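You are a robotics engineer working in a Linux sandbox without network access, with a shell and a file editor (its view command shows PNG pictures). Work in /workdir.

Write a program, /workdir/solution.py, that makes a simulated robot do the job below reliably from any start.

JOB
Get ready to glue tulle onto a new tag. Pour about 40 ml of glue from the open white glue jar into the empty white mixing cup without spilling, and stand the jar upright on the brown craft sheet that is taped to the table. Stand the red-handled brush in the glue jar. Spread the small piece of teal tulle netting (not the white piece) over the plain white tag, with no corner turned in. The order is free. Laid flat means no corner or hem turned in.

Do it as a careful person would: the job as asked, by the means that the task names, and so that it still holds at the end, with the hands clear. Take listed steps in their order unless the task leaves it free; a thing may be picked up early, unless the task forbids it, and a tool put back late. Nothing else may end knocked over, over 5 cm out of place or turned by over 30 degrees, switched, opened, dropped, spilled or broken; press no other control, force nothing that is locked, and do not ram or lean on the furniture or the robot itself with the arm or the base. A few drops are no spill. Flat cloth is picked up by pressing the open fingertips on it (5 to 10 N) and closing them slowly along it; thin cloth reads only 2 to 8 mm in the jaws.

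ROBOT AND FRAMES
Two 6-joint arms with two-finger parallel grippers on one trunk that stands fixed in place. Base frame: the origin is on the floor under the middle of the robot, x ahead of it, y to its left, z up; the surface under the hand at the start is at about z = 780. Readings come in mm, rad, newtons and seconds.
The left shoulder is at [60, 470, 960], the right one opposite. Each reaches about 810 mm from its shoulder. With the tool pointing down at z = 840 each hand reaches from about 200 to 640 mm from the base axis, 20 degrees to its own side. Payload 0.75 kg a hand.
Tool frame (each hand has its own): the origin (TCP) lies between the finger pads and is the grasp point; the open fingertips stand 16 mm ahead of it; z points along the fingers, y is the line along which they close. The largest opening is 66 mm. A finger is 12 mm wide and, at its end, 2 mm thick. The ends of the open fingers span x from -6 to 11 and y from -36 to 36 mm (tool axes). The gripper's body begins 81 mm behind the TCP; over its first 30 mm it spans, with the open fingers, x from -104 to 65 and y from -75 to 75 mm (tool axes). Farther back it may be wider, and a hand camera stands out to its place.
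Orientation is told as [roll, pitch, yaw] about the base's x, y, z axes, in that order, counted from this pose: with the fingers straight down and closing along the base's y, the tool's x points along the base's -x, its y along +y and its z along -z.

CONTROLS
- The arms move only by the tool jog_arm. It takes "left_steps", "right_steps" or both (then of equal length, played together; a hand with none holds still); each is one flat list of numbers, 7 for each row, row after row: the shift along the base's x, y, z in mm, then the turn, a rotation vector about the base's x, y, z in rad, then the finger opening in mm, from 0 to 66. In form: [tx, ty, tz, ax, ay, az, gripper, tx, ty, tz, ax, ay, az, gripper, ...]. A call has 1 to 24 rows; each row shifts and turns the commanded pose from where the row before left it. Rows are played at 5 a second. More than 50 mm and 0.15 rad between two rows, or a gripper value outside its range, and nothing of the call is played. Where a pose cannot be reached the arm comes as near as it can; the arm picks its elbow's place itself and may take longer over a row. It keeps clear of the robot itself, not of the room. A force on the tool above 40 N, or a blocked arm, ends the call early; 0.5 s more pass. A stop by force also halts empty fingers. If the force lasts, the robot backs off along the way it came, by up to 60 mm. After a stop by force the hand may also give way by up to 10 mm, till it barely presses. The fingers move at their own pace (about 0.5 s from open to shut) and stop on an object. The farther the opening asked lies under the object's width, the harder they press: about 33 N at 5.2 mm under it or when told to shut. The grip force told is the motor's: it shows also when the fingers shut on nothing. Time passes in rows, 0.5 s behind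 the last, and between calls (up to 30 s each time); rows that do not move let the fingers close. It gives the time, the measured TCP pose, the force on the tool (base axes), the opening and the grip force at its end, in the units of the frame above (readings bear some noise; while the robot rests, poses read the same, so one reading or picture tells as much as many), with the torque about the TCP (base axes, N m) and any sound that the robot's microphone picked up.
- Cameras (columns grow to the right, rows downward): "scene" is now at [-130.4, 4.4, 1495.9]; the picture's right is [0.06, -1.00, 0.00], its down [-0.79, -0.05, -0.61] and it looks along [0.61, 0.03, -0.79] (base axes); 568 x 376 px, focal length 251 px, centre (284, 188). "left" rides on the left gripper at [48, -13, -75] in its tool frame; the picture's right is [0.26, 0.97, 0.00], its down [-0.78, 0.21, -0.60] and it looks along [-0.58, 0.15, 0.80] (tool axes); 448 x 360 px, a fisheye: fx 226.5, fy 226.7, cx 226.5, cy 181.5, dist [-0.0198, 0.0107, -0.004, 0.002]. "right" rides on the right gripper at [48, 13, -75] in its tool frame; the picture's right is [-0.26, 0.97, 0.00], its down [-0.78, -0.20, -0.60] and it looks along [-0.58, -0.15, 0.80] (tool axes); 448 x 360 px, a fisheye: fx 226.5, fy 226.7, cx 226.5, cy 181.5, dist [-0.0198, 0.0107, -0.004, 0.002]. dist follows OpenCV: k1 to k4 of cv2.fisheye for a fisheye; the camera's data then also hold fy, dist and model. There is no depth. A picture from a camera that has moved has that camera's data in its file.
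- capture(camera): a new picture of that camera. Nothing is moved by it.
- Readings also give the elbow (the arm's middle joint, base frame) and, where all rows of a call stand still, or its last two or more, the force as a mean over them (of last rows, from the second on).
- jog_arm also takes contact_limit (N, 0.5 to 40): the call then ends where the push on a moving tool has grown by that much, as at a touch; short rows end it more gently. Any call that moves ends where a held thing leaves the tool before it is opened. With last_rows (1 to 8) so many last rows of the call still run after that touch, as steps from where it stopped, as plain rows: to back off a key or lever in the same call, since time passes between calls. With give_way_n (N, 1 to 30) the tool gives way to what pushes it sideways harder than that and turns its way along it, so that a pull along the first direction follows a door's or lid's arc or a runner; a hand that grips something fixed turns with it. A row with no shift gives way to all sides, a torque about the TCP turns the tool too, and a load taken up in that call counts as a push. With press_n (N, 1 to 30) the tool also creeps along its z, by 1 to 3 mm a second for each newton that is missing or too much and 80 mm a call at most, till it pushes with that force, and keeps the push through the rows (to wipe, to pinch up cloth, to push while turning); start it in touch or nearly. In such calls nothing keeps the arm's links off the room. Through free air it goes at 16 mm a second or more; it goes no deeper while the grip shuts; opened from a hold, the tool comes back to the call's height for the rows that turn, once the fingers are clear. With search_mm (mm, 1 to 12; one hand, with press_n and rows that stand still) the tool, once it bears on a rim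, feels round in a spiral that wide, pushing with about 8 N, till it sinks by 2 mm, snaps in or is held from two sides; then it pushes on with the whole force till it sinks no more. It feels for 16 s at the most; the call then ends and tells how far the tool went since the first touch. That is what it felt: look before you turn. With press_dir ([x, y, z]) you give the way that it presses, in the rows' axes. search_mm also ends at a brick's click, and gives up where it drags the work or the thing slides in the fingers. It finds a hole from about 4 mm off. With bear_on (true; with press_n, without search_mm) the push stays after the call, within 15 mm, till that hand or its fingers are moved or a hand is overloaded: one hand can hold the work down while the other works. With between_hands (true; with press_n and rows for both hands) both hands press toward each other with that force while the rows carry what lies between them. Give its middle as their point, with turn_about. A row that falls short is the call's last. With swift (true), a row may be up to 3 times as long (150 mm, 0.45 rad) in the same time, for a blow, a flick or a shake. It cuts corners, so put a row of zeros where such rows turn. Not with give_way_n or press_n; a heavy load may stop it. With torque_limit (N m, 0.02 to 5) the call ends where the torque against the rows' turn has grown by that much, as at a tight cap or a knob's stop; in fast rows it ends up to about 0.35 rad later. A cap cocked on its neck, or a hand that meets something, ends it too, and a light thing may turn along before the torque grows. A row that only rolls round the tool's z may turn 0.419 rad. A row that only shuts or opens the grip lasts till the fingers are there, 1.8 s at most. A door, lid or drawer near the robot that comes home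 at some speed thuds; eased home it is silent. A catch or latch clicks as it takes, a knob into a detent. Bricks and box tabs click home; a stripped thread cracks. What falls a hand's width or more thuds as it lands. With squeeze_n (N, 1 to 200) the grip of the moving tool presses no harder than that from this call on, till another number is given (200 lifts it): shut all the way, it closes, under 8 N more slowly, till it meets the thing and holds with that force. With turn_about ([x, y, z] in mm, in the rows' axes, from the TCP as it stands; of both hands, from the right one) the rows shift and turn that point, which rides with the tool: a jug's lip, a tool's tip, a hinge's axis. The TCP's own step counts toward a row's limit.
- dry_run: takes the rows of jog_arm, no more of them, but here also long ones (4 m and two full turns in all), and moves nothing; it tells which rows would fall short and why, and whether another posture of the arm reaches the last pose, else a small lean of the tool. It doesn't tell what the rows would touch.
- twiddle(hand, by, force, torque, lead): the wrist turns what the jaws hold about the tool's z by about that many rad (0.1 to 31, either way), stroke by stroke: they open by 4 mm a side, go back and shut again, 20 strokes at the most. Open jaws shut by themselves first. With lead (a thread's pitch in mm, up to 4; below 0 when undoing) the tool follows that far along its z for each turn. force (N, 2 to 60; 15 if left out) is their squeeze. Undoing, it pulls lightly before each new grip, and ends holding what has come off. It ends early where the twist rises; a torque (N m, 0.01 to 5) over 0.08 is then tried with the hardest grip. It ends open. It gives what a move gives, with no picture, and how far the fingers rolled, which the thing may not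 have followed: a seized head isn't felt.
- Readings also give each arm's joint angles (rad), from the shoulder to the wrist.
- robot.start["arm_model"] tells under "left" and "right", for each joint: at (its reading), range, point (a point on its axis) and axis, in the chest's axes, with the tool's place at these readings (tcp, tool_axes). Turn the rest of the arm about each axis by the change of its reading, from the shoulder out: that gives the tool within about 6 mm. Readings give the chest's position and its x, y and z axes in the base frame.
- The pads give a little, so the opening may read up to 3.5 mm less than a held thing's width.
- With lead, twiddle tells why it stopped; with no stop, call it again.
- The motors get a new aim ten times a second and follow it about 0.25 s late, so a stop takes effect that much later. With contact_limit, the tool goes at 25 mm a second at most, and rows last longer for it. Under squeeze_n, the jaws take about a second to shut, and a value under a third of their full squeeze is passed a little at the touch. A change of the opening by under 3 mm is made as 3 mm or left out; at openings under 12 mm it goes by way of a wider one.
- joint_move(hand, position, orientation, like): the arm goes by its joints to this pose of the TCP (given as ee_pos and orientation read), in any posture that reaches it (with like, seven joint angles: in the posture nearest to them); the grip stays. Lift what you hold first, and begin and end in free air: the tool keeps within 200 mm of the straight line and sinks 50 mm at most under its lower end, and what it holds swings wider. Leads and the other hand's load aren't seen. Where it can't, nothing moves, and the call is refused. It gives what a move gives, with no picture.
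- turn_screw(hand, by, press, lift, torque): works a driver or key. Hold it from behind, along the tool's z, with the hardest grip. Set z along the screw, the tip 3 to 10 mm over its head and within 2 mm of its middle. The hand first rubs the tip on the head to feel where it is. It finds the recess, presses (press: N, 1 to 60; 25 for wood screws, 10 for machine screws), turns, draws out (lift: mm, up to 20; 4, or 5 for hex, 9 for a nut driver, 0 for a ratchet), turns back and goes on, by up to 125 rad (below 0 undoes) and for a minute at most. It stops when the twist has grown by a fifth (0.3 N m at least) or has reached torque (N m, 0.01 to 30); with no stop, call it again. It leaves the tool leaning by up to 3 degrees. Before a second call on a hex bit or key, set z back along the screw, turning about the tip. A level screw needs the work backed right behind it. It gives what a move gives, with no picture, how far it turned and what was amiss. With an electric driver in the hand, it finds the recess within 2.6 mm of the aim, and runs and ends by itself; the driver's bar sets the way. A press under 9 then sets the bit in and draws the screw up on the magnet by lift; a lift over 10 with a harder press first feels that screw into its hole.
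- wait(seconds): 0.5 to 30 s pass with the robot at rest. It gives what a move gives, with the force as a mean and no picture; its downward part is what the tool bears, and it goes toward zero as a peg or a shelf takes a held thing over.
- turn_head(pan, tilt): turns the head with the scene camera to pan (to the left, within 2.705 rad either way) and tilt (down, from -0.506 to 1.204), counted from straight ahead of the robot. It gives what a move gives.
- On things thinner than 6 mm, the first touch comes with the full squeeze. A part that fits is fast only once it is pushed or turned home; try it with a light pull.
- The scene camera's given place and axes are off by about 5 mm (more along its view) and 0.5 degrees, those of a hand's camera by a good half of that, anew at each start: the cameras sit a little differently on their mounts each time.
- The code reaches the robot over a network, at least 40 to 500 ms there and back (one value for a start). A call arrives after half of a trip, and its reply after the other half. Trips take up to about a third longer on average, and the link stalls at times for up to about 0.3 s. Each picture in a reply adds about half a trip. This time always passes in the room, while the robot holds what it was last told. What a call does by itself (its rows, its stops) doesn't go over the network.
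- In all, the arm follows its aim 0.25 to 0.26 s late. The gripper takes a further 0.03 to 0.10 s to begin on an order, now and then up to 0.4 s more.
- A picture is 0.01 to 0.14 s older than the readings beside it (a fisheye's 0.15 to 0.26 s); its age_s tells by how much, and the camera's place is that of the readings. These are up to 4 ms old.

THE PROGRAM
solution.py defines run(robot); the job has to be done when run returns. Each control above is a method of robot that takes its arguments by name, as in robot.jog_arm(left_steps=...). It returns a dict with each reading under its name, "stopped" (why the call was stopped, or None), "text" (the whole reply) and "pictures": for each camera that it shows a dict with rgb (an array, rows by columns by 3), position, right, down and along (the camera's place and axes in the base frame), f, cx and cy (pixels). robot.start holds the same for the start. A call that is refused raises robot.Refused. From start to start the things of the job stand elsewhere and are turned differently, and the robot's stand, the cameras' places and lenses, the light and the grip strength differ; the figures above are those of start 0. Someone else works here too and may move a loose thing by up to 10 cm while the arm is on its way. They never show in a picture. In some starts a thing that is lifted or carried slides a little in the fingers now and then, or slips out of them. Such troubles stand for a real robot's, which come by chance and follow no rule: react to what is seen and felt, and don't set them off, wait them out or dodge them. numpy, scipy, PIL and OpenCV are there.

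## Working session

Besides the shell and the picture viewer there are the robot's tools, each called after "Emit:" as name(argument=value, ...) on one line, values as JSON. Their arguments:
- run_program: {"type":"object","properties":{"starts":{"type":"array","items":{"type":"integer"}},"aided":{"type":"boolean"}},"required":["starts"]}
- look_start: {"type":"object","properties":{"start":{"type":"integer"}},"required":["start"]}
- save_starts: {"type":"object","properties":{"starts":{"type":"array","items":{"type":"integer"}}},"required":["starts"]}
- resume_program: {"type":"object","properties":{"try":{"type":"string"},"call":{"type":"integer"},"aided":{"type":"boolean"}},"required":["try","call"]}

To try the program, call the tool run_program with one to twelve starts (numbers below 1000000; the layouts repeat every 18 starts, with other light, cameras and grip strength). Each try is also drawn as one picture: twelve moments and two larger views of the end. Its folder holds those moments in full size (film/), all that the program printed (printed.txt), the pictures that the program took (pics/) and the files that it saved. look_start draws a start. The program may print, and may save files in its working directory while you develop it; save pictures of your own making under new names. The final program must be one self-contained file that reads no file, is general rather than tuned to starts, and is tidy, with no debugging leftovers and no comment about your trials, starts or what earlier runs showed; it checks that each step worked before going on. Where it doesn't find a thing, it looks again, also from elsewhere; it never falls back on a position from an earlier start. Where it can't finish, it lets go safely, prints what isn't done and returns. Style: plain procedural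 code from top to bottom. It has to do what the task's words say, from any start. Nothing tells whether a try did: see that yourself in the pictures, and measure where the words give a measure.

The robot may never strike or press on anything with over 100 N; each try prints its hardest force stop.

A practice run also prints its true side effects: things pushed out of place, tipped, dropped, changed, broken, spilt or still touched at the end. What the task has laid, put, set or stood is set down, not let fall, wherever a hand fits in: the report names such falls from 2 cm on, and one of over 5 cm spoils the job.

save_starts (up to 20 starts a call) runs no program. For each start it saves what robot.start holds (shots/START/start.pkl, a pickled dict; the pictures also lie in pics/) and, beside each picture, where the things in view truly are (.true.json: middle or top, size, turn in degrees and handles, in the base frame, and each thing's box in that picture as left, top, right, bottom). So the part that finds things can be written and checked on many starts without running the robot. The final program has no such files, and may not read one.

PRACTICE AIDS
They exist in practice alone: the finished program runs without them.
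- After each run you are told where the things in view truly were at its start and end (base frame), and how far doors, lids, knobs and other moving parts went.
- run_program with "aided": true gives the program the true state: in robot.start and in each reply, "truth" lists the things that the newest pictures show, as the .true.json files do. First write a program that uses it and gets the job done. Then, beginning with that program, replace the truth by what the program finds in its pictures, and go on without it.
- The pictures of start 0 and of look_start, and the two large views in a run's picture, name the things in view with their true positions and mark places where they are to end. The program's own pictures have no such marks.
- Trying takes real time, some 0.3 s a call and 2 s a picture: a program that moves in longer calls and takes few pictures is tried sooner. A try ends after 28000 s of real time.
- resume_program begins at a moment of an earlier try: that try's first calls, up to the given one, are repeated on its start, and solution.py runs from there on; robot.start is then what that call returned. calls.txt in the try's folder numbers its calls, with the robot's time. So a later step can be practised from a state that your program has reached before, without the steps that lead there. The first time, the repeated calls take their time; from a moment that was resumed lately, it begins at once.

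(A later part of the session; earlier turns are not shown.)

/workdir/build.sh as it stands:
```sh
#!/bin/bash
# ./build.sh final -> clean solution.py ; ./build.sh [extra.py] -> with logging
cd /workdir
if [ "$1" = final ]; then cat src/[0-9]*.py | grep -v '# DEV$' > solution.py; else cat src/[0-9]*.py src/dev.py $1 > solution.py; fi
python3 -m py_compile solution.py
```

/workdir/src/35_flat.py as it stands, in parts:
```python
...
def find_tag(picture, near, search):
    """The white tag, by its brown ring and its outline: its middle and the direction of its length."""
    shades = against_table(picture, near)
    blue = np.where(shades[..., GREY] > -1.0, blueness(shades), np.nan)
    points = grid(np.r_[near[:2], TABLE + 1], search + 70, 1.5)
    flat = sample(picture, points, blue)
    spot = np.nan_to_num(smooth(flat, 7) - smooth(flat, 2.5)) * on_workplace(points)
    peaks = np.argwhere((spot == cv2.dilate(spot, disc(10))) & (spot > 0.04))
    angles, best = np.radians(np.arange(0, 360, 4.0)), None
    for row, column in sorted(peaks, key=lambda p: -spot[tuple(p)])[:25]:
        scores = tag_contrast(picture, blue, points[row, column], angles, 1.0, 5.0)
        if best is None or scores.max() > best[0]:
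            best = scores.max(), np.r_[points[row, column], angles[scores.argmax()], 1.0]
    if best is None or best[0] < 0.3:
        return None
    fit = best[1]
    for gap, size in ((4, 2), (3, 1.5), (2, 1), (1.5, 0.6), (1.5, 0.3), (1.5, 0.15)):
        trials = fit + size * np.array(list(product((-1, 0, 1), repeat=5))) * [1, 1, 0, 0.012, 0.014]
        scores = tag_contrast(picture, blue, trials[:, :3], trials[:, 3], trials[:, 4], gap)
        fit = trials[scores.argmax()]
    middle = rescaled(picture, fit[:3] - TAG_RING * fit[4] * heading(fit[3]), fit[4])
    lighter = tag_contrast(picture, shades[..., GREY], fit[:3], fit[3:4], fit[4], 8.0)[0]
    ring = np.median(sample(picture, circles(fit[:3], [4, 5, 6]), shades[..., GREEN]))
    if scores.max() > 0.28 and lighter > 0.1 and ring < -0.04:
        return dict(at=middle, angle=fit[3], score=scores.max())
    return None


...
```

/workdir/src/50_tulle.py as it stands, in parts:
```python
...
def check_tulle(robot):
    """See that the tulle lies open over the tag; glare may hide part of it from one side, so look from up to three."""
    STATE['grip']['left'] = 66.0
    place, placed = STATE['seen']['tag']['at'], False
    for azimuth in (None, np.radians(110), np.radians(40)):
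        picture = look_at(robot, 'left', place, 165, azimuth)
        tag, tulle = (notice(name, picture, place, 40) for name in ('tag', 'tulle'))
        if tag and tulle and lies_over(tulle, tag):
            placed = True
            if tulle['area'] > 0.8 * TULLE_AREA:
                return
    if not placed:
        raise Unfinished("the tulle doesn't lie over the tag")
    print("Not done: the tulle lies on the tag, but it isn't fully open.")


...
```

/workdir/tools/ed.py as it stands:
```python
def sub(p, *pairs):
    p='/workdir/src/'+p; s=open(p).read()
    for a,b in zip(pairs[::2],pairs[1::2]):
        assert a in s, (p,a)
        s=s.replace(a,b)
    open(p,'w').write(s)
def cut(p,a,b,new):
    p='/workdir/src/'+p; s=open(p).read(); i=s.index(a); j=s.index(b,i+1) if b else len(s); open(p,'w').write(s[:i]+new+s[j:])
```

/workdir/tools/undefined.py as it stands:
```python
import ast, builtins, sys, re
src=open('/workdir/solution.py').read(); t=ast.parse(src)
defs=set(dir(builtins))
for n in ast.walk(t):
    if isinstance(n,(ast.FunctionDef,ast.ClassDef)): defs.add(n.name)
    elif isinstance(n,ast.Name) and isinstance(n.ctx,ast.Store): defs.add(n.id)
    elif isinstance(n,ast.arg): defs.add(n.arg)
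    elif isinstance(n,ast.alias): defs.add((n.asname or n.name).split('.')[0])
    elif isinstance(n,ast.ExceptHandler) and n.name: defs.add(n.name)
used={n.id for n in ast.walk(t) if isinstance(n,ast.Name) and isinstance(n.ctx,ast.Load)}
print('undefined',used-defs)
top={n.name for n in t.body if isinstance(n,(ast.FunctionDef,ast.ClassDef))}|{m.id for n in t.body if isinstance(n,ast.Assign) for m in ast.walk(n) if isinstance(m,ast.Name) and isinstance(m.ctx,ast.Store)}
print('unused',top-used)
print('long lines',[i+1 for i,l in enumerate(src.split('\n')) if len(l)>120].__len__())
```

View /workdir/view/a.png

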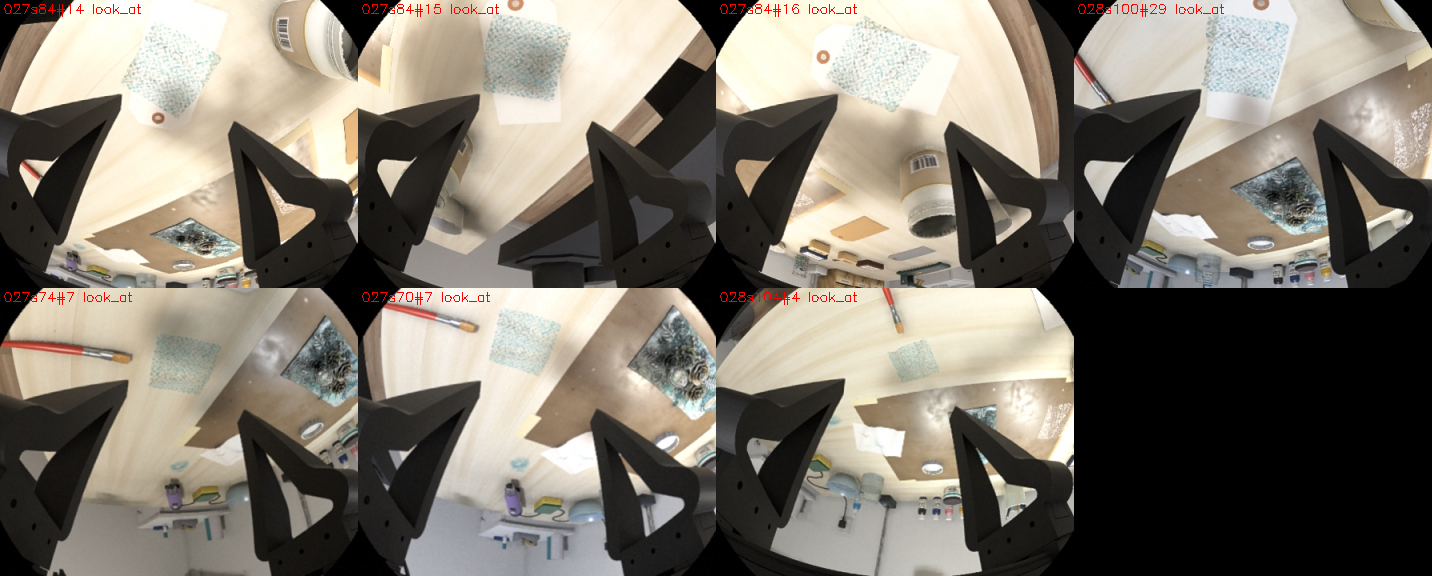

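```bash
cd /workdir && cat > /tmp/p5.py <<'EOF'
exec(open('/workdir/tools/ed.py').read())
sub('35_flat.py',
"""    if scores.max() > 0.28 and lighter > 0.1 and ring < -0.04:
        return dict(at=middle, angle=fit[3], score=scores.max())
""","""    clear_outline = scores.max() > 0.55 and lighter > -0.1
    if middle[0] < 600 and (clear_outline or scores.max() > 0.28 and lighter > 0.1 and ring < -0.04):
        return dict(at=middle, angle=fit[3], score=scores.max())
""")
sub('50_tulle.py', "place, 165, azimuth)", "place, 185, azimuth)")
EOF
python3 /tmp/p5.py; python3 /tmp/t4.py new; for s in 94 99 103 97; do echo "== $s"; grep -E "TROUBLE|STOPPED|FALSE|OVER|plan|PINCH|slid" runs/028_start$s/dev.txt | cut -c1-150 | head -17; done
```

```text
survey 58 found 48 min score [0.31, 0.31, 0.32, 0.42, 0.43] missed 
locate 26 found 26 min score [0.58, 0.73, 0.75, 0.75, 0.75] missed []
check_tulle 34 found 33 min score [0.39, 0.57, 0.57, 0.59, 0.64] missed [('028_start98', 12)]
false [('027_start74', 7, (208, 0.41, [326.0, -92.0]))]
== 94
28s#6 FALSE tag [-73.8 11.0 0.00]
32s#7 OVER -79.8 249.8 1.04 T[490.0 -51.0 783.0] cz [0, 1, 1, 2] top 9.0 open 0.99 off[-5.9 231.6]
55s#9   slid [-35.0 60.6 0.00] T[460.0 8.0 783.0] cz [0, 1, 1, 3] top 10.0 open 0.99
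64s#10 plan 13.3 [-0.21 0.98 0.00] 0.00 [-0.31 0.95 0.00] 5359.0 T[460.0 8.0 783.0] cz [0, 1, 1, 3] top 10.0 open 0.99
99s#14 PINCH 1.70 12.1 lean 0.00 T[461.0 12.0 786.0] cz [4, 0, 1, 34] top 34.0 open 0.8
138s#17 TROUBLE Unfinished("the tulle doesn't lie over the tag")
184s#30 FALSE tulle [-30.6 -22.9 0.00]
184s#30 OVER -123.0 4.7 0.96 T[410.0 205.0 784.0] cz [3, 2, 3, 8] top 10.0 open 0.98 off[60.6 -28.2]
184s#30 plan 109.6 [0.68 -0.73 0.00] 0.00 [1.00 0.07 0.00] 5004.0 T[410.0 205.0 784.0] cz [3, 2, 3, 8] top 10.0 open 0.98
191s#31 TROUBLE Unfinished('the tulle was no longer in its place')
199s#33 OVER -91.8 28.4 0.96 T[410.0 205.0 784.0] cz [3, 2, 3, 8] top 10.0 open 0.98 off[60.6 -28.2]
199s#33 plan 110.3 [0.68 -0.73 0.00] 0.00 [1.00 0.07 0.00] 4982.0 T[410.0 205.0 784.0] cz [3, 2, 3, 8] top 10.0 open 0.98
219s#36 PINCH 1.20 10.7 lean 0.00 T[412.0 201.0 785.0] cz [3, 9, 9, 4] top 10.0 open 0.93
238s#37 OVER -30.4 23.3 1.01 T[497.0 185.0 785.0] cz [5, 4, 3, 8] top 11.0 open 0.94 off[-25.2 -3.7]
251s#39 OVER -25.3 -4.0 1.02 T[497.0 185.0 785.0] cz [5, 4, 3, 8] top 11.0 open 0.94 off[-25.2 -3.7]
274s#43 FALSE jar [-14.9 54.2 0.00]
280s#44 TROUBLE Unfinished('the jar was no longer in its place')
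== 99
30s#6 FALSE tag [24.1 72.1 0.00]
34s#7 OVER 204.3 -161.0 0.97 T[490.0 -51.0 783.0] cz [0, 1, 1, 2] top 9.0 open 0.99 off[170.5 -93.0]
56s#9   slid [-16.8 62.8 0.00] T[474.0 12.0 783.0] cz [0, 1, 1, 3] top 10.0 open 1.0
66s#10 plan 38.1 [-0.21 0.98 0.00] 0.00 [-0.44 0.90 0.00] 5085.0 T[474.0 12.0 783.0] cz [0, 1, 1, 3] top 10.0 open 1.0
86s#13 PINCH 1.10 12.4 lean 0.00 T[472.0 14.0 784.0] cz [12, 1, 1, 7] top 17.0 open 0.87
122s#16 TROUBLE Unfinished("the tulle doesn't lie over the tag")
138s#20 FALSE tulle [-49.9 43.9 0.00]
138s#20 OVER -100.9 55.4 0.94 T[479.0 211.0 784.0] cz [9, 3, 2, 7] top 12.0 open 0.96 off[-40.1 63.3]
138s#20 plan 110.6 [-0.88 -0.47 0.00] 0.00 [-0.75 -0.66 0.00] 4912.0 T[479.0 211.0 784.0] cz [9, 3, 2, 7] top 12.0 open 0.96
141s#21 TROUBLE Unfinished('the tulle was no longer in its place')
146s#23 OVER -35.1 64.0 0.95 T[479.0 211.0 784.0] cz [9, 3, 2, 7] top 12.0 open 0.96 off[-40.1 63.3]
146s#23 plan 110.8 [-0.88 -0.47 0.00] 0.00 [-0.75 -0.66 0.00] 4920.0 T[479.0 211.0 784.0] cz [9, 3, 2, 7] top 12.0 open 0.96
160s#26 PINCH 0.00 8.7 lean 0.00 T[478.0 210.0 784.0] cz [7, 5, 1, 7] top 9.0 open 0.97
160s#26 TROUBLE Unfinished('the fingers missed the tulle')
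169s#28 OVER -35.0 56.3 0.99 T[474.0 211.0 784.0] cz [9, 6, 0, 5] top 12.0 open 0.98 off[-40.6 58.1]
169s#28 plan 112.6 [-0.89 -0.45 0.00] 0.00 [-0.73 -0.69 0.00] 5136.0 T[474.0 211.0 784.0] cz [9, 6, 0, 5] top 12.0 open 0.98
202s#33 PINCH 0.40 -4.8 lean 2.50 T[449.0 217.0 789.0] cz [10, 9, 0, 36] top 36.0 open 0.83
== 103
30s#6 FALSE tag [68.3 -34.3 0.00]
33s#7 OVER -13.5 167.2 1.01 T[440.0 -51.0 783.0] cz [0, 1, 1, 2] top 9.0 open 0.99 off[-79.0 209.7]
33s#7 plan 24.1 [-0.11 0.99 0.00] 16.0 [-0.10 0.99 0.00] 5245.0 T[440.0 -51.0 783.0] cz [0, 1, 1, 2] top 9.0 open 0.99
59s#10 PINCH 1.50 9.6 lean 14.0 T[444.0 -43.0 785.0] cz [2, 0, 0, 19] top 19.0 open 0.93
96s#13 TROUBLE Unfinished("the tulle doesn't lie over the tag")
115s#17 FALSE tulle [75.1 -18.4 0.00]
115s#17 OVER -135.9 72.2 1.00 T[409.0 113.0 784.0] cz [4, 0, 1, 8] top 10.0 open 0.98 off[-62.4 43.6]
115s#17 plan 91.8 [-0.22 0.98 0.00] 0.00 [-0.99 0.15 0.00] 5175.0 T[409.0 113.0 784.0] cz [4, 0, 1, 8] top 10.0 open 0.98
121s#18 TROUBLE Unfinished('the tulle was no longer in its place')
134s#20 OVER -64.5 45.8 1.01 T[409.0 113.0 784.0] cz [4, 0, 1, 8] top 10.0 open 0.98 off[-62.4 43.6]
134s#20 plan 91.5 [-0.21 0.98 0.00] 0.00 [-0.99 0.16 0.00] 5239.0 T[409.0 113.0 784.0] cz [4, 0, 1, 8] top 10.0 open 0.98
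168s#25 PINCH 1.50 10.0 lean 0.00 T[407.0 123.0 786.0] cz [7, 0, 0, 24] top 24.0 open 0.87
186s#26 OVER 9.1 -13.6 0.96 T[331.0 163.0 786.0] cz [7, 2, 2, 18] top 18.0 open 0.96 off[10.9 -13.0]
211s#30 FALSE jar [33.5 10.2 0.00]
283s#45 TROUBLE Unfinished('FAKE slide')
310s#49 FALSE cup [43.1 11.0 0.00]
387s#62 FALSE brush [65.1 34.4 0.00]
== 97
31s#6 FALSE tag [-2.75 -65.1 0.00]
35s#7 OVER -173.2 -56.0 0.95 T[440.0 -51.0 783.0] cz [0, 1, 1, 2] top 9.0 open 0.99 off[-238.0 -70.3]
35s#7 plan 23.0 [-0.09 1.00 0.00] 16.0 [0.16 0.99 0.00] 4938.0 T[440.0 -51.0 783.0] cz [0, 1, 1, 2] top 9.0 open 0.99
53s#10 PINCH 1.10 8.6 lean 16.0 T[441.0 -46.0 784.0] cz [11, 0, 0, 16] top 16.0 open 0.93
87s#13 OVER -65.1 -27.0 1.01 T[463.0 125.0 784.0] cz [2, 0, 0, 10] top 10.0 open 0.97 off[-66.2 -25.7]
87s#13 TROUBLE Unfinished("the tulle doesn't lie over the tag")
98s#15 FALSE tulle [-41.2 -51.7 0.00]
98s#15 OVER -128.8 -11.9 1.00 T[463.0 125.0 784.0] cz [2, 0, 0, 10] top 10.0 open 0.97 off[-66.2 -25.7]
98s#15 plan 15.7 [0.04 1.00 0.00] 0.00 [0.15 0.99 0.00] 5180.0 T[463.0 125.0 784.0] cz [2, 0, 0, 10] top 10.0 open 0.97
103s#16 TROUBLE Unfinished('the tulle was no longer in its place')
118s#18 OVER -66.4 -28.9 0.99 T[463.0 125.0 784.0] cz [2, 0, 0, 10] top 10.0 open 0.97 off[-66.2 -25.7]
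118s#18 plan 15.1 [0.00 1.00 0.00] 0.00 [0.14 0.99 0.00] 5159.0 T[463.0 125.0 784.0] cz [2, 0, 0, 10] top 10.0 open 0.97
136s#21 PINCH 1.40 10.8 lean 0.00 T[463.0 131.0 785.0] cz [15, 0, 0, 19] top 19.0 open 0.84
157s#22 OVER 2.04 1.13 0.94 T[463.0 201.0 786.0] cz [12, 2, 2, 17] top 17.0 open 0.94 off[3.3 2.43]
181s#27 FALSE jar [-21.9 75.0 0.00]
188s#28 TROUBLE Unfinished('the jar was no longer in its place')
198s#30 FALSE cup [-8.2 -51.7 0.00]
```

```bash
cd /workdir && for s in 97 103; do echo "== $s"; grep -E "sheet|bare spot|jar down|JAR|TROUBLE" runs/028_start$s/dev.txt | grep -v tulle | cut -c1-150; done; grep -H -E " sheet " runs/02[678]_start*/dev.txt | awk '{printf "%s %s %s %s %s | ", substr($1,6,11),$3,$4,$6,$7} NR%4==0 {print ""}'
```

```text
== 97
168s#23   sheet [682.0 70.0 780.0] 0.48 0.26
173s#24   notice bare spot ([599.3 179.6 780.0], -0.02) err[-90.7 109.6]
175s#25   notice bare spot ([582.8 178.1 780.0], -0.02) err[-107.2 108.1]
188s#28 TROUBLE Unfinished('the jar was no longer in its place')
195s#29   notice bare spot ([576.8 176.6 780.0], -0.02) err[-113.2 106.6]
227s#38 TROUBLE Unfinished('the cup was no longer in its place')
239s#39 jar down J[439.0 342.0 823.0] tilt 0
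244s#40 JAR J[432.0 343.0 822.0] tilt 0
252s#41   notice bare spot ([578.3 176.6 780.0], -0.02) err[-111.7 106.6]
320s#59 TROUBLE Unfinished('FAKE slide')
330s#60 jar down J[433.0 341.0 822.0] tilt 0
335s#61 JAR J[426.0 343.0 822.0] tilt 0
342s#62   notice bare spot ([578.3 178.1 780.0], -0.02) err[-111.7 108.1]
398s#74 jar down J[582.0 180.0 823.0] tilt 0
403s#75 JAR J[579.0 181.0 823.0] tilt 0
== 103
198s#27   sheet [690.0 66.0 780.0] 0.36 0.22
204s#28   notice bare spot ([583.2 168.0 780.0], -0.02) err[-106.8 98.0]
283s#45 TROUBLE Unfinished('FAKE slide')
293s#46 jar down J[421.0 242.0 822.0] tilt 0
299s#47 JAR J[417.0 244.0 822.0] tilt 0
306s#48   notice bare spot ([584.7 163.5 780.0], -0.02) err[-105.3 93.5]
371s#60 jar down J[580.0 156.0 823.0] tilt 0
377s#61 JAR J[578.0 158.0 823.0] tilt 0
026_start54 [730.0 126.0 0.53 0.32 | 026_start57 [690.0 -38.0 0.45 0.25 | 026_start58 [726.0 62.0 0.39 0.22 | 026_start61 [690.0 74.0 0.45 0.26 | 
026_start62 [734.0 110.0 0.37 0.23 | 026_start63 [758.0 66.0 0.40 0.23 | 026_start64 [678.0 58.0 0.46 0.25 | 026_start65 [694.0 -42.0 0.43 0.25 | 
026_start66 [678.0 -26.0 0.42 0.22 | 026_start67 [682.0 58.0 0.37 0.21 | 026_start68 [694.0 54.0 0.24 0.15 | 026_start69 [690.0 66.0 0.40 0.21 | 
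027_start70 [698.0 122.0 0.46 0.28 | 027_start71 [738.0 58.0 0.33 0.20 | 027_start72 [750.0 126.0 0.46 0.27 | 027_start73 [686.0 58.0 0.44 0.24 | 
027_start74 [734.0 58.0 0.31 0.18 | 027_start75 [706.0 -38.0 0.39 0.22 | 027_start77 [730.0 114.0 0.36 0.21 | 027_start78 [690.0 74.0 0.39 0.21 | 
027_start81 [738.0 74.0 0.43 0.24 | 027_start83 [674.0 -34.0 0.50 0.27 | 027_start84 [686.0 -38.0 0.49 0.27 | 027_start87 [686.0 62.0 0.42 0.24 | 
028_start10 [698.0 74.0 0.45 0.28 | 028_start10 [690.0 66.0 0.36 0.22 | 028_start10 [694.0 66.0 0.22 0.13 | 028_start91 [686.0 70.0 0.42 0.24 | 
028_start94 [738.0 62.0 0.50 0.28 | 028_start97 [682.0 70.0 0.48 0.26 | 028_start98 [738.0 118.0 0.44 0.26 | 028_start99 [754.0 66.0 0.38 0.21 | 
```

```bash
cd /workdir && ./build.sh final && python3 tools/undefined.py && grep -n -i -E "note\(|DEV|SKIP|truth" solution.py; wc -l solution.py; cp solution.py /workdir/final_v1.py
```

```text
undefined set()
unused {'run'}
long lines 0
1387 solution.py
```

Emit:
run_program(starts=[108,109,110,111,112,113,114,115,116,119,123,125])

```text
start 108: the program ran to its end; ended at 331 s after 152 calls; force stops 0; side effects: none; picture: runs/029_start108/film.png
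truly, at the start (base frame, mm): glue jar middle [492.0, 261.0, 822.0], turned 80.0 degrees; mixing cup middle [362.0, 340.0, 805.0], turned 40.0 degrees; craft sheet top [740.0, 120.0, 780.0], turned -90.0 degrees; glue brush middle [338.0, -5.0, 785.0], turned -90.0 degrees; tulle piece middle [490.0, -1.0, 783.0], its own corners [[450.0, 30.0, 780.0], [461.0, -42.0, 781.0], [530.0, -34.0, 781.0], [518.0, 41.0, 782.0]], 99% lying open; white chipboard tag top [370.0, 116.0, 781.0], turned -138.0 degrees; heat tool switch middle [652.0, -440.0, 834.0], slid to 0.0 (shut 0.0, open 10.0); heat tool middle [647.0, -429.0, 805.0], turned -65.0 degrees; white chipboard tag middle [370.0, 116.0, 781.0], turned -138.0 degrees; brown chipboard tag middle [650.0, 480.0, 781.0], turned -87.0 degrees; sponge middle [765.0, -430.0, 796.0]; tulle piece middle [688.0, 341.0, 783.0], its own corners [[625.0, 386.0, 781.0], [628.0, 289.0, 781.0], [750.0, 288.0, 781.0], [747.0, 395.0, 782.0]], 92% lying open
truly, at the end (base frame, mm): glue jar middle [644.0, 235.0, 823.0], turned 69.0 degrees; mixing cup middle [362.0, 340.0, 805.0], turned 40.0 degrees; craft sheet top [740.0, 120.0, 780.0], turned -90.0 degrees; glue brush middle [653.0, 219.0, 865.0], turned 30.0 degrees; tulle piece middle [374.0, 116.0, 785.0], its own corners [[324.0, 105.0, 787.0], [385.0, 67.0, 782.0], [425.0, 124.0, 782.0], [359.0, 164.0, 786.0]], 99% lying open; white chipboard tag top [370.0, 116.0, 781.0], turned -138.0 degrees; heat tool middle [647.0, -429.0, 805.0], turned -65.0 degrees
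truly, parts that move: heat tool switch slides from 0 (shut) to 10 (open) mm: 0 at the start, 0 to 0 on the way, 0 at the end
The cup holds about 40 ml of glue.

start 109: the program ran to its end; ended at 297 s after 164 calls; force stops 0; side effects: none; picture: runs/029_start109/film.png
truly, at the start (base frame, mm): glue jar middle [459.0, 446.0, 822.0], turned -43.0 degrees; mixing cup middle [308.0, 271.0, 805.0], turned -146.0 degrees; craft sheet top [690.0, 70.0, 780.0], turned -90.0 degrees; glue brush middle [288.0, -55.0, 785.0], turned -90.0 degrees; tulle piece middle [440.0, -51.0, 783.0], its own corners [[400.0, -20.0, 780.0], [411.0, -92.0, 781.0], [480.0, -84.0, 781.0], [468.0, -9.0, 782.0]], 99% lying open; white chipboard tag top [448.0, 129.0, 781.0], turned -145.0 degrees; heat tool switch middle [602.0, -490.0, 834.0], slid to 0.0 (shut 0.0, open 10.0); heat tool middle [597.0, -479.0, 805.0], turned -65.0 degrees; sponge middle [715.0, -480.0, 796.0]; paper towel middle [639.0, -199.0, 782.0], its own corners [[611.0, -116.0, 782.0], [561.0, -238.0, 781.0], [668.0, -282.0, 780.0], [718.0, -160.0, 781.0]], 100% lying open
truly, at the end (base frame, mm): glue jar middle [580.0, 190.0, 823.0], turned -48.0 degrees; mixing cup middle [308.0, 271.0, 805.0], turned -146.0 degrees; craft sheet top [690.0, 70.0, 780.0], turned -90.0 degrees; glue brush middle [592.0, 174.0, 867.0], turned -28.0 degrees; tulle piece middle [447.0, 125.0, 784.0], its own corners [[400.0, 144.0, 782.0], [428.0, 78.0, 782.0], [494.0, 102.0, 783.0], [461.0, 172.0, 788.0]], 100% lying open; white chipboard tag top [448.0, 129.0, 781.0], turned -145.0 degrees; heat tool middle [597.0, -479.0, 805.0], turned -65.0 degrees; grey chipboard tag middle [600.0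, 630.0, 781.0], turned -88.0 degrees; brown chipboard tag middle [600.0, 430.0, 781.0], turned -87.0 degrees
truly, parts that move: heat tool switch slides from 0 (shut) to 10 (open) mm: 0 at the start, 0 to 0 on the way, 0 at the end
The cup holds about 40 ml of glue.

start 110: the program ran to its end; ended at 313 s after 155 calls; force stops 0; side effects: none; picture: runs/029_start110/film.png
truly, at the start (base frame, mm): glue jar middle [502.0, 291.0, 822.0], turned -167.0 degrees; mixing cup middle [491.0, 174.0, 805.0], turned 109.0 degrees; craft sheet top [740.0, 70.0, 780.0], turned -90.0 degrees; glue brush middle [338.0, -55.0, 785.0], turned -90.0 degrees; tulle piece middle [490.0, -51.0, 783.0], its own corners [[450.0, -20.0, 780.0], [461.0, -92.0, 781.0], [530.0, -84.0, 781.0], [518.0, -9.0, 782.0]], 99% lying open; white chipboard tag top [451.0, 74.0, 781.0], turned -76.0 degrees; white chipboard tag middle [451.0, 74.0, 781.0], turned -76.0 degrees
truly, at the end (base frame, mm): glue jar middle [656.0, 167.0, 823.0], turned -138.0 degrees; mixing cup middle [491.0, 174.0, 805.0], turned 109.0 degrees; craft sheet top [740.0, 70.0, 780.0], turned -90.0 degrees; glue brush middle [664.0, 150.0, 866.0], turned 22.0 degrees; tulle piece middle [454.0, 72.0, 784.0], its own corners [[410.0, 98.0, 782.0], [429.0, 28.0, 781.0], [497.0, 43.0, 783.0], [476.0, 117.0, 786.0]], 99% lying open; white chipboard tag top [451.0, 74.0, 781.0], turned -76.0 degrees; heat tool middle [647.0, -479.0, 805.0], turned -65.0 degrees
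truly, parts that move: heat tool switch slides from 0 (shut) to 10 (open) mm: 0 at the start, 0 to 0 on the way, 0 at the end
The cup holds about 42 ml of glue.

start 111: the program ran to its end; ended at 318 s after 176 calls; force stops 0; side effects: none; picture: runs/029_start111/film.png
truly, at the start (base frame, mm): glue jar middle [483.0, 422.0, 822.0], turned -56.0 degrees; mixing cup middle [300.0, 343.0, 805.0], turned -153.0 degrees; craft sheet top [690.0, -30.0, 780.0], turned -90.0 degrees; glue brush middle [288.0, -155.0, 785.0], turned -90.0 degrees; tulle piece middle [440.0, -151.0, 783.0], its own corners [[400.0, -120.0, 780.0], [411.0, -192.0, 781.0], [480.0, -184.0, 781.0], [468.0, -109.0, 782.0]], 99% lying open; white chipboard tag top [353.0, 182.0, 781.0], turned 12.0 degrees; heat tool switch middle [602.0, -590.0, 834.0], slid to 0.0 (shut 0.0, open 10.0); heat tool middle [597.0, -579.0, 805.0], turned -65.0 degrees; white chipboard tag middle [353.0, 182.0, 781.0], turned 12.0 degrees; paper towel middle [639.0, -299.0, 782.0], its own corners [[611.0, -216.0, 782.0], [561.0, -338.0, 781.0], [668.0, -382.0, 780.0], [718.0, -260.0, 781.0]], 100% lying open; sponge middle [715.0, -580.0, 796.0]; brown chipboard tag middle [600.0, 330.0, 781.0], turned -87.0 degrees
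truly, at the end (base frame, mm): glue jar middle [590.0, 72.0, 823.0], turned -59.0 degrees; mixing cup middle [300.0, 343.0, 805.0], turned -153.0 degrees; craft sheet top [690.0, -30.0, 780.0], turned -90.0 degrees; glue brush middle [598.0, 55.0, 865.0], turned 27.0 degrees; tulle piece middle [354.0, 183.0, 784.0], its own corners [[311.0, 210.0, 783.0], [327.0, 140.0, 782.0], [396.0, 152.0, 783.0], [378.0, 227.0, 786.0]], 100% lying open; white chipboard tag top [353.0, 182.0, 781.0], turned 12.0 degrees; heat tool middle [597.0, -579.0, 805.0], turned -65.0 degrees; grey chipboard tag middle [600.0, 530.0, 781.0], turned -88.0 degrees
truly, parts that move: heat tool switch slides from 0 (shut) to 10 (open) mm: 0 at the start, 0 to 0 on the way, 0 at the end; embosser lever turns from -28 (shut) to 0 (open) degrees: -28 at the start, -28 to -28 on the way, -28 at the end
The cup holds about 43 ml of glue.

start 112: the program ran to its end; ended at 440 s after 238 calls; force stops 0; side effects: none; picture: runs/029_start112/film.png
truly, at the start (base frame, mm): glue jar middle [504.0, 298.0, 822.0], turned 94.0 degrees; mixing cup middle [361.0, 402.0, 805.0], turned -118.0 degrees; craft sheet top [740.0, 70.0, 780.0], turned -90.0 degrees; glue brush middle [338.0, -55.0, 785.0], turned -90.0 degrees; tulle piece middle [490.0, -51.0, 783.0], its own corners [[450.0, -20.0, 780.0], [461.0, -92.0, 781.0], [530.0, -84.0, 781.0], [518.0, -9.0, 782.0]], 99% lying open; white chipboard tag top [472.0, 180.0, 781.0], turned 93.0 degrees; heat tool middle [647.0, -479.0, 805.0], turned -65.0 degrees; sponge middle [765.0, -480.0, 796.0]
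truly, at the end (base frame, mm): glue jar middle [629.0, 166.0, 823.0], turned 71.0 degrees; mixing cup middle [361.0, 402.0, 805.0], turned -118.0 degrees; craft sheet top [740.0, 70.0, 780.0], turned -90.0 degrees; glue brush middle [639.0, 150.0, 865.0], turned 29.0 degrees; tulle piece middle [478.0, 178.0, 784.0], its own corners [[430.0, 196.0, 783.0], [460.0, 132.0, 782.0], [525.0, 156.0, 783.0], [492.0, 226.0, 785.0]], 99% lying open; white chipboard tag top [472.0, 180.0, 781.0], turned 93.0 degrees; heat tool middle [647.0, -479.0, 805.0], turned -65.0 degrees
The cup holds about 42 ml of glue.

start 113: the program ran to its end; ended at 249 s after 140 calls; force stops 0; side effects: none; picture: runs/029_start113/film.png
truly, at the start (base frame, mm): glue jar middle [394.0, 213.0, 822.0], turned -102.0 degrees; mixing cup middle [351.0, 367.0, 805.0], turned 166.0 degrees; craft sheet top [740.0, 120.0, 780.0], turned -90.0 degrees; glue brush middle [338.0, -5.0, 785.0], turned -90.0 degrees; tulle piece middle [490.0, -1.0, 783.0], its own corners [[450.0, 30.0, 780.0], [461.0, -42.0, 781.0], [530.0, -34.0, 781.0], [518.0, 41.0, 782.0]], 99% lying open; white chipboard tag top [345.0, 95.0, 781.0], turned 15.0 degrees; white chipboard tag middle [345.0, 95.0, 781.0], turned 15.0 degrees
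truly, at the end (base frame, mm): glue jar middle [648.0, 228.0, 823.0], turned -107.0 degrees; mixing cup middle [351.0, 367.0, 805.0], turned 166.0 degrees; craft sheet top [740.0, 120.0, 780.0], turned -90.0 degrees; glue brush middle [659.0, 213.0, 865.0], turned 30.0 degrees; tulle piece middle [346.0, 96.0, 785.0], its own corners [[312.0, 62.0, 782.0], [385.0, 65.0, 782.0], [381.0, 134.0, 782.0], [305.0, 122.0, 787.0]], 94% lying open; white chipboard tag top [345.0, 95.0, 781.0], turned 15.0 degrees; heat tool middle [647.0, -429.0, 805.0], turned -65.0 degrees
truly, parts that move: heat tool switch slides from 0 (shut) to 10 (open) mm: 0 at the start, 0 to 0 on the way, 0 at the end
The cup holds about 42 ml of glue.

start 114: the program ran to its end; ended at 272 s after 144 calls; force stops 0; side effects: none; picture: runs/029_start114/film.png
truly, at the start (base frame, mm): glue jar middle [405.0, 181.0, 822.0], turned -79.0 degrees; mixing cup middle [359.0, 297.0, 805.0], turned 107.0 degrees; craft sheet top [690.0, 70.0, 780.0], turned -90.0 degrees; glue brush middle [288.0, -55.0, 785.0], turned -90.0 degrees; tulle piece middle [440.0, -51.0, 783.0], its own corners [[400.0, -20.0, 780.0], [411.0, -92.0, 781.0], [480.0, -84.0, 781.0], [468.0, -9.0, 782.0]], 99% lying open; white chipboard tag top [377.0, 74.0, 781.0], turned -86.0 degrees; white chipboard tag middle [377.0, 74.0, 781.0], turned -86.0 degrees; tulle piece middle [638.0, 291.0, 783.0], its own corners [[575.0, 336.0, 781.0], [578.0, 238.0, 781.0], [700.0, 238.0, 781.0], [697.0, 345.0, 782.0]], 92% lying open
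truly, at the end (base frame, mm): glue jar middle [595.0, 171.0, 823.0], turned -89.0 degrees; mixing cup middle [359.0, 297.0, 805.0], turned 107.0 degrees; craft sheet top [690.0, 70.0, 780.0], turned -90.0 degrees; glue brush middle [605.0, 155.0, 865.0], turned 22.0 degrees; tulle piece middle [377.0, 72.0, 784.0], its own corners [[333.0, 97.0, 782.0], [355.0, 28.0, 782.0], [422.0, 46.0, 783.0], [397.0, 119.0, 784.0]], 98% lying open; white chipboard tag top [377.0, 74.0, 781.0], turned -86.0 degrees; heat tool middle [597.0, -479.0, 805.0], turned -65.0 degrees; grey chipboard tag middle [600.0, 630.0, 781.0], turned -88.0 degrees; brown chipboard tag middle [600.0, 430.0, 781.0], turned -87.0 degrees
The cup holds about 41 ml of glue.

start 115: the program ran to its end; ended at 331 s after 145 calls; force stops 0; side effects: none; picture: runs/029_start115/film.png
truly, at the start (base frame, mm): glue jar middle [437.0, 342.0, 822.0], turned 111.0 degrees; mixing cup middle [314.0, 261.0, 805.0], turned -131.0 degrees; craft sheet top [690.0, 70.0, 780.0], turned -90.0 degrees; glue brush middle [288.0, -55.0, 785.0], turned -90.0 degrees; tulle piece middle [440.0, -51.0, 783.0], its own corners [[400.0, -20.0, 780.0], [411.0, -92.0, 781.0], [480.0, -84.0, 781.0], [468.0, -9.0, 782.0]], 99% lying open; white chipboard tag top [464.0, 196.0, 782.0], turned -22.0 degrees; white chipboard tag middle [464.0, 196.0, 781.0], turned -22.0 degrees; brown chipboard tag middle [600.0, 430.0, 781.0], turned -87.0 degrees
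truly, at the end (base frame, mm): glue jar middle [580.0, 180.0, 823.0], turned 120.0 degrees; mixing cup middle [314.0, 261.0, 805.0], turned -131.0 degrees; craft sheet top [690.0, 70.0, 780.0], turned -90.0 degrees; glue brush middle [591.0, 164.0, 865.0], turned 35.0 degrees; tulle piece middle [471.0, 194.0, 786.0], its own corners [[431.0, 223.0, 794.0], [445.0, 152.0, 782.0], [513.0, 165.0, 781.0], [492.0, 238.0, 791.0]], 96% lying open; white chipboard tag top [464.0, 196.0, 782.0], turned -22.0 degrees; heat tool middle [597.0, -479.0, 805.0], turned -65.0 degrees; grey chipboard tag middle [600.0, 630.0, 781.0], turned -88.0 degrees; brown chipboard tag middle [600.0, 430.0, 781.0], turned -87.0 degrees
truly, parts that move: heat tool switch slides from 0 (shut) to 10 (open) mm: 0 at the start, 0 to 0 on the way, 0 at the end
The cup holds about 42 ml of glue.

start 116: the program ran to its end; ended at 247 s after 136 calls; force stops 0; side effects: none; picture: runs/029_start116/film.png
truly, at the start (base frame, mm): glue jar middle [487.0, 345.0, 822.0], turned 70.0 degrees; mixing cup middle [320.0, 322.0, 805.0], turned -117.0 degrees; craft sheet top [740.0, 120.0, 780.0], turned -90.0 degrees; glue brush middle [338.0, -5.0, 785.0], turned -90.0 degrees; tulle piece middle [490.0, -1.0, 783.0], its own corners [[450.0, 30.0, 780.0], [461.0, -42.0, 781.0], [530.0, -34.0, 781.0], [518.0, 41.0, 782.0]], 99% lying open; white chipboard tag top [419.0, 120.0, 781.0], turned -44.0 degrees; heat tool middle [647.0, -429.0, 805.0], turned -65.0 degrees; sponge middle [765.0, -430.0, 796.0]
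truly, at the end (base frame, mm): glue jar middle [638.0, 228.0, 823.0], turned 83.0 degrees; mixing cup middle [320.0, 322.0, 805.0], turned -117.0 degrees; craft sheet top [740.0, 120.0, 780.0], turned -90.0 degrees; glue brush middle [654.0, 218.0, 865.0], turned 41.0 degrees; tulle piece middle [420.0, 120.0, 784.0], its own corners [[372.0, 133.0, 782.0], [409.0, 71.0, 782.0], [470.0, 106.0, 783.0], [429.0, 170.0, 786.0]], 100% lying open; white chipboard tag top [419.0, 120.0, 781.0], turned -44.0 degrees; heat tool middle [647.0, -429.0, 805.0], turned -65.0 degrees
truly, parts that move: heat tool switch slides from 0 (shut) to 10 (open) mm: 0 at the start, 0 to 0 on the way, 0 at the end
The cup holds about 41 ml of glue.

start 119: the program ran to its end; ended at 296 s after 142 calls; force stops 0; side effects: none; picture: runs/029_start119/film.png
truly, at the start (base frame, mm): glue jar middle [423.0, 470.0, 822.0], turned 128.0 degrees; mixing cup middle [271.0, 485.0, 805.0], turned -111.0 degrees; craft sheet top [690.0, -30.0, 780.0], turned -90.0 degrees; glue brush middle [288.0, -155.0, 785.0], turned -90.0 degrees; tulle piece middle [440.0, -151.0, 783.0], its own corners [[400.0, -120.0, 780.0], [411.0, -192.0, 781.0], [480.0, -184.0, 781.0], [468.0, -109.0, 782.0]], 99% lying open; white chipboard tag top [352.0, 313.0, 781.0], turned 139.0 degrees; heat tool switch middle [602.0, -590.0, 834.0], slid to 0.0 (shut 0.0, open 10.0); heat tool middle [597.0, -579.0, 805.0], turned -65.0 degrees; white chipboard tag middle [352.0, 313.0, 781.0], turned 139.0 degrees; paper towel middle [639.0, -299.0, 782.0], its own corners [[611.0, -216.0, 782.0], [561.0, -338.0, 781.0], [668.0, -382.0, 780.0], [718.0, -260.0, 781.0]], 100% lying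 open; sponge middle [715.0, -580.0, 796.0]; brown chipboard tag middle [600.0, 330.0, 781.0], turned -87.0 degrees
truly, at the end (base frame, mm): glue jar middle [595.0, 73.0, 823.0], turned 61.0 degrees; mixing cup middle [271.0, 485.0, 805.0], turned -111.0 degrees; craft sheet top [690.0, -30.0, 780.0], turned -90.0 degrees; glue brush middle [597.0, 55.0, 866.0], turned 11.0 degrees; tulle piece middle [351.0, 306.0, 785.0], its own corners [[333.0, 354.0, 789.0], [305.0, 286.0, 782.0], [369.0, 257.0, 782.0], [396.0, 330.0, 784.0]], 98% lying open; white chipboard tag top [352.0, 313.0, 781.0], turned 139.0 degrees; white chipboard tag middle [352.0, 313.0, 781.0], turned 139.0 degrees; heat tool middle [597.0, -579.0, 805.0], turned -65.0 degrees; grey chipboard tag middle [600.0, 530.0, 781.0], turned -88.0 degrees
truly, parts that move: heat tool switch slides from 0 (shut) to 10 (open) mm: 0 at the start, 0 to 0 on the way, 0 at the end; embosser lever turns from -28 (shut) to 0 (open) degrees: -28 at the start, -28 to -28 on the way, -28 at the end
The cup holds about 38 ml of glue.

start 123: the program ran to its end; ended at 252 s after 133 calls; force stops 0; side effects: none; picture: runs/029_start123/film.png
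truly, at the start (base frame, mm): glue jar middle [443.0, 182.0, 822.0], turned -88.0 degrees; mixing cup middle [287.0, 153.0, 805.0], turned 162.0 degrees; craft sheet top [690.0, 70.0, 780.0], turned -90.0 degrees; glue brush middle [288.0, -55.0, 785.0], turned -90.0 degrees; tulle piece middle [440.0, -51.0, 783.0], its own corners [[400.0, -20.0, 780.0], [411.0, -92.0, 781.0], [480.0, -84.0, 781.0], [468.0, -9.0, 782.0]], 99% lying open; white chipboard tag top [450.0, 74.0, 782.0], turned 105.0 degrees; white chipboard tag middle [450.0, 74.0, 781.0], turned 105.0 degrees; tulle piece middle [638.0, 291.0, 783.0], its own corners [[575.0, 336.0, 781.0], [578.0, 238.0, 781.0], [700.0, 238.0, 781.0], [697.0, 345.0, 782.0]], 92% lying open; brown chipboard tag middle [600.0, 430.0, 781.0], turned -87.0 degrees
truly, at the end (base frame, mm): glue jar middle [583.0, 176.0, 823.0], turned -61.0 degrees; mixing cup middle [287.0, 153.0, 805.0], turned 162.0 degrees; craft sheet top [690.0, 70.0, 780.0], turned -90.0 degrees; glue brush middle [592.0, 160.0, 865.0], turned 23.0 degrees; tulle piece middle [456.0, 71.0, 785.0], its own corners [[406.0, 77.0, 782.0], [450.0, 22.0, 782.0], [506.0, 62.0, 783.0], [458.0, 121.0, 788.0]], 100% lying open; white chipboard tag top [450.0, 74.0, 782.0], turned 105.0 degrees; heat tool middle [597.0, -479.0, 805.0], turned -65.0 degrees; grey chipboard tag middle [600.0, 630.0, 781.0], turned -88.0 degrees; brown chipboard tag middle [600.0, 430.0, 781.0], turned -87.0 degrees
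truly, parts that move: heat tool switch slides from 0 (shut) to 10 (open) mm: 0 at the start, 0 to 0 on the way, 0 at the end
The cup holds about 37 ml of glue.

start 125: the program ran to its end; ended at 267 s after 154 calls; force stops 0; side effects: none; picture: runs/029_start125/film.png
truly, at the start (base frame, mm): glue jar middle [511.0, 201.0, 822.0], turned -153.0 degrees; mixing cup middle [330.0, 199.0, 805.0], turned 33.0 degrees; craft sheet top [740.0, 70.0, 780.0], turned -90.0 degrees; glue brush middle [338.0, -55.0, 785.0], turned -90.0 degrees; tulle piece middle [490.0, -51.0, 783.0], its own corners [[450.0, -20.0, 780.0], [461.0, -92.0, 781.0], [530.0, -84.0, 781.0], [518.0, -9.0, 782.0]], 99% lying open; white chipboard tag top [488.0, 69.0, 781.0], turned -179.0 degrees; white chipboard tag middle [488.0, 69.0, 781.0], turned -179.0 degrees
truly, at the end (base frame, mm): glue jar middle [639.0, 195.0, 823.0], turned -129.0 degrees; mixing cup middle [330.0, 199.0, 805.0], turned 33.0 degrees; craft sheet top [740.0, 70.0, 780.0], turned -90.0 degrees; glue brush middle [649.0, 178.0, 866.0], turned 20.0 degrees; tulle piece middle [484.0, 70.0, 785.0], its own corners [[447.0, 103.0, 782.0], [450.0, 34.0, 782.0], [519.0, 32.0, 783.0], [513.0, 108.0, 791.0]], 98% lying open; white chipboard tag top [488.0, 69.0, 781.0], turned -179.0 degrees; heat tool middle [647.0, -479.0, 805.0], turned -65.0 degrees
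truly, parts that move: heat tool switch slides from 0 (shut) to 10 (open) mm: 0 at the start, 0 to 0 on the way, 0 at the end
The cup holds about 41 ml of glue.
```

```bash
cd /workdir; ls runs/029_start113 runs/029_start113/film; python3 -c "
from PIL import Image
im=Image.open('/workdir/runs/029_start113/film.png'); print(im.size)"; grep -l -i "stopped" runs/029_start*/calls.txt; head -5 runs/029_start112/calls.txt
```

```text
runs/029_start113:
calls.txt
film
film.png
pics
printed.txt
solution.py

runs/029_start113/film:
00_0s.png
01_19s.png
02_39s.png
03_60s.png
04_79s.png
05_91s.png
06_105s.png
07_127s.png
08_152s.png
09_187s.png
10_221s.png
11_249s.png
(1280, 1000)
1 1.9 s jog_arm
2 4.9 s jog_arm
3 5.4 s capture
4 6.0 s capture
5 6.7 s capture
```

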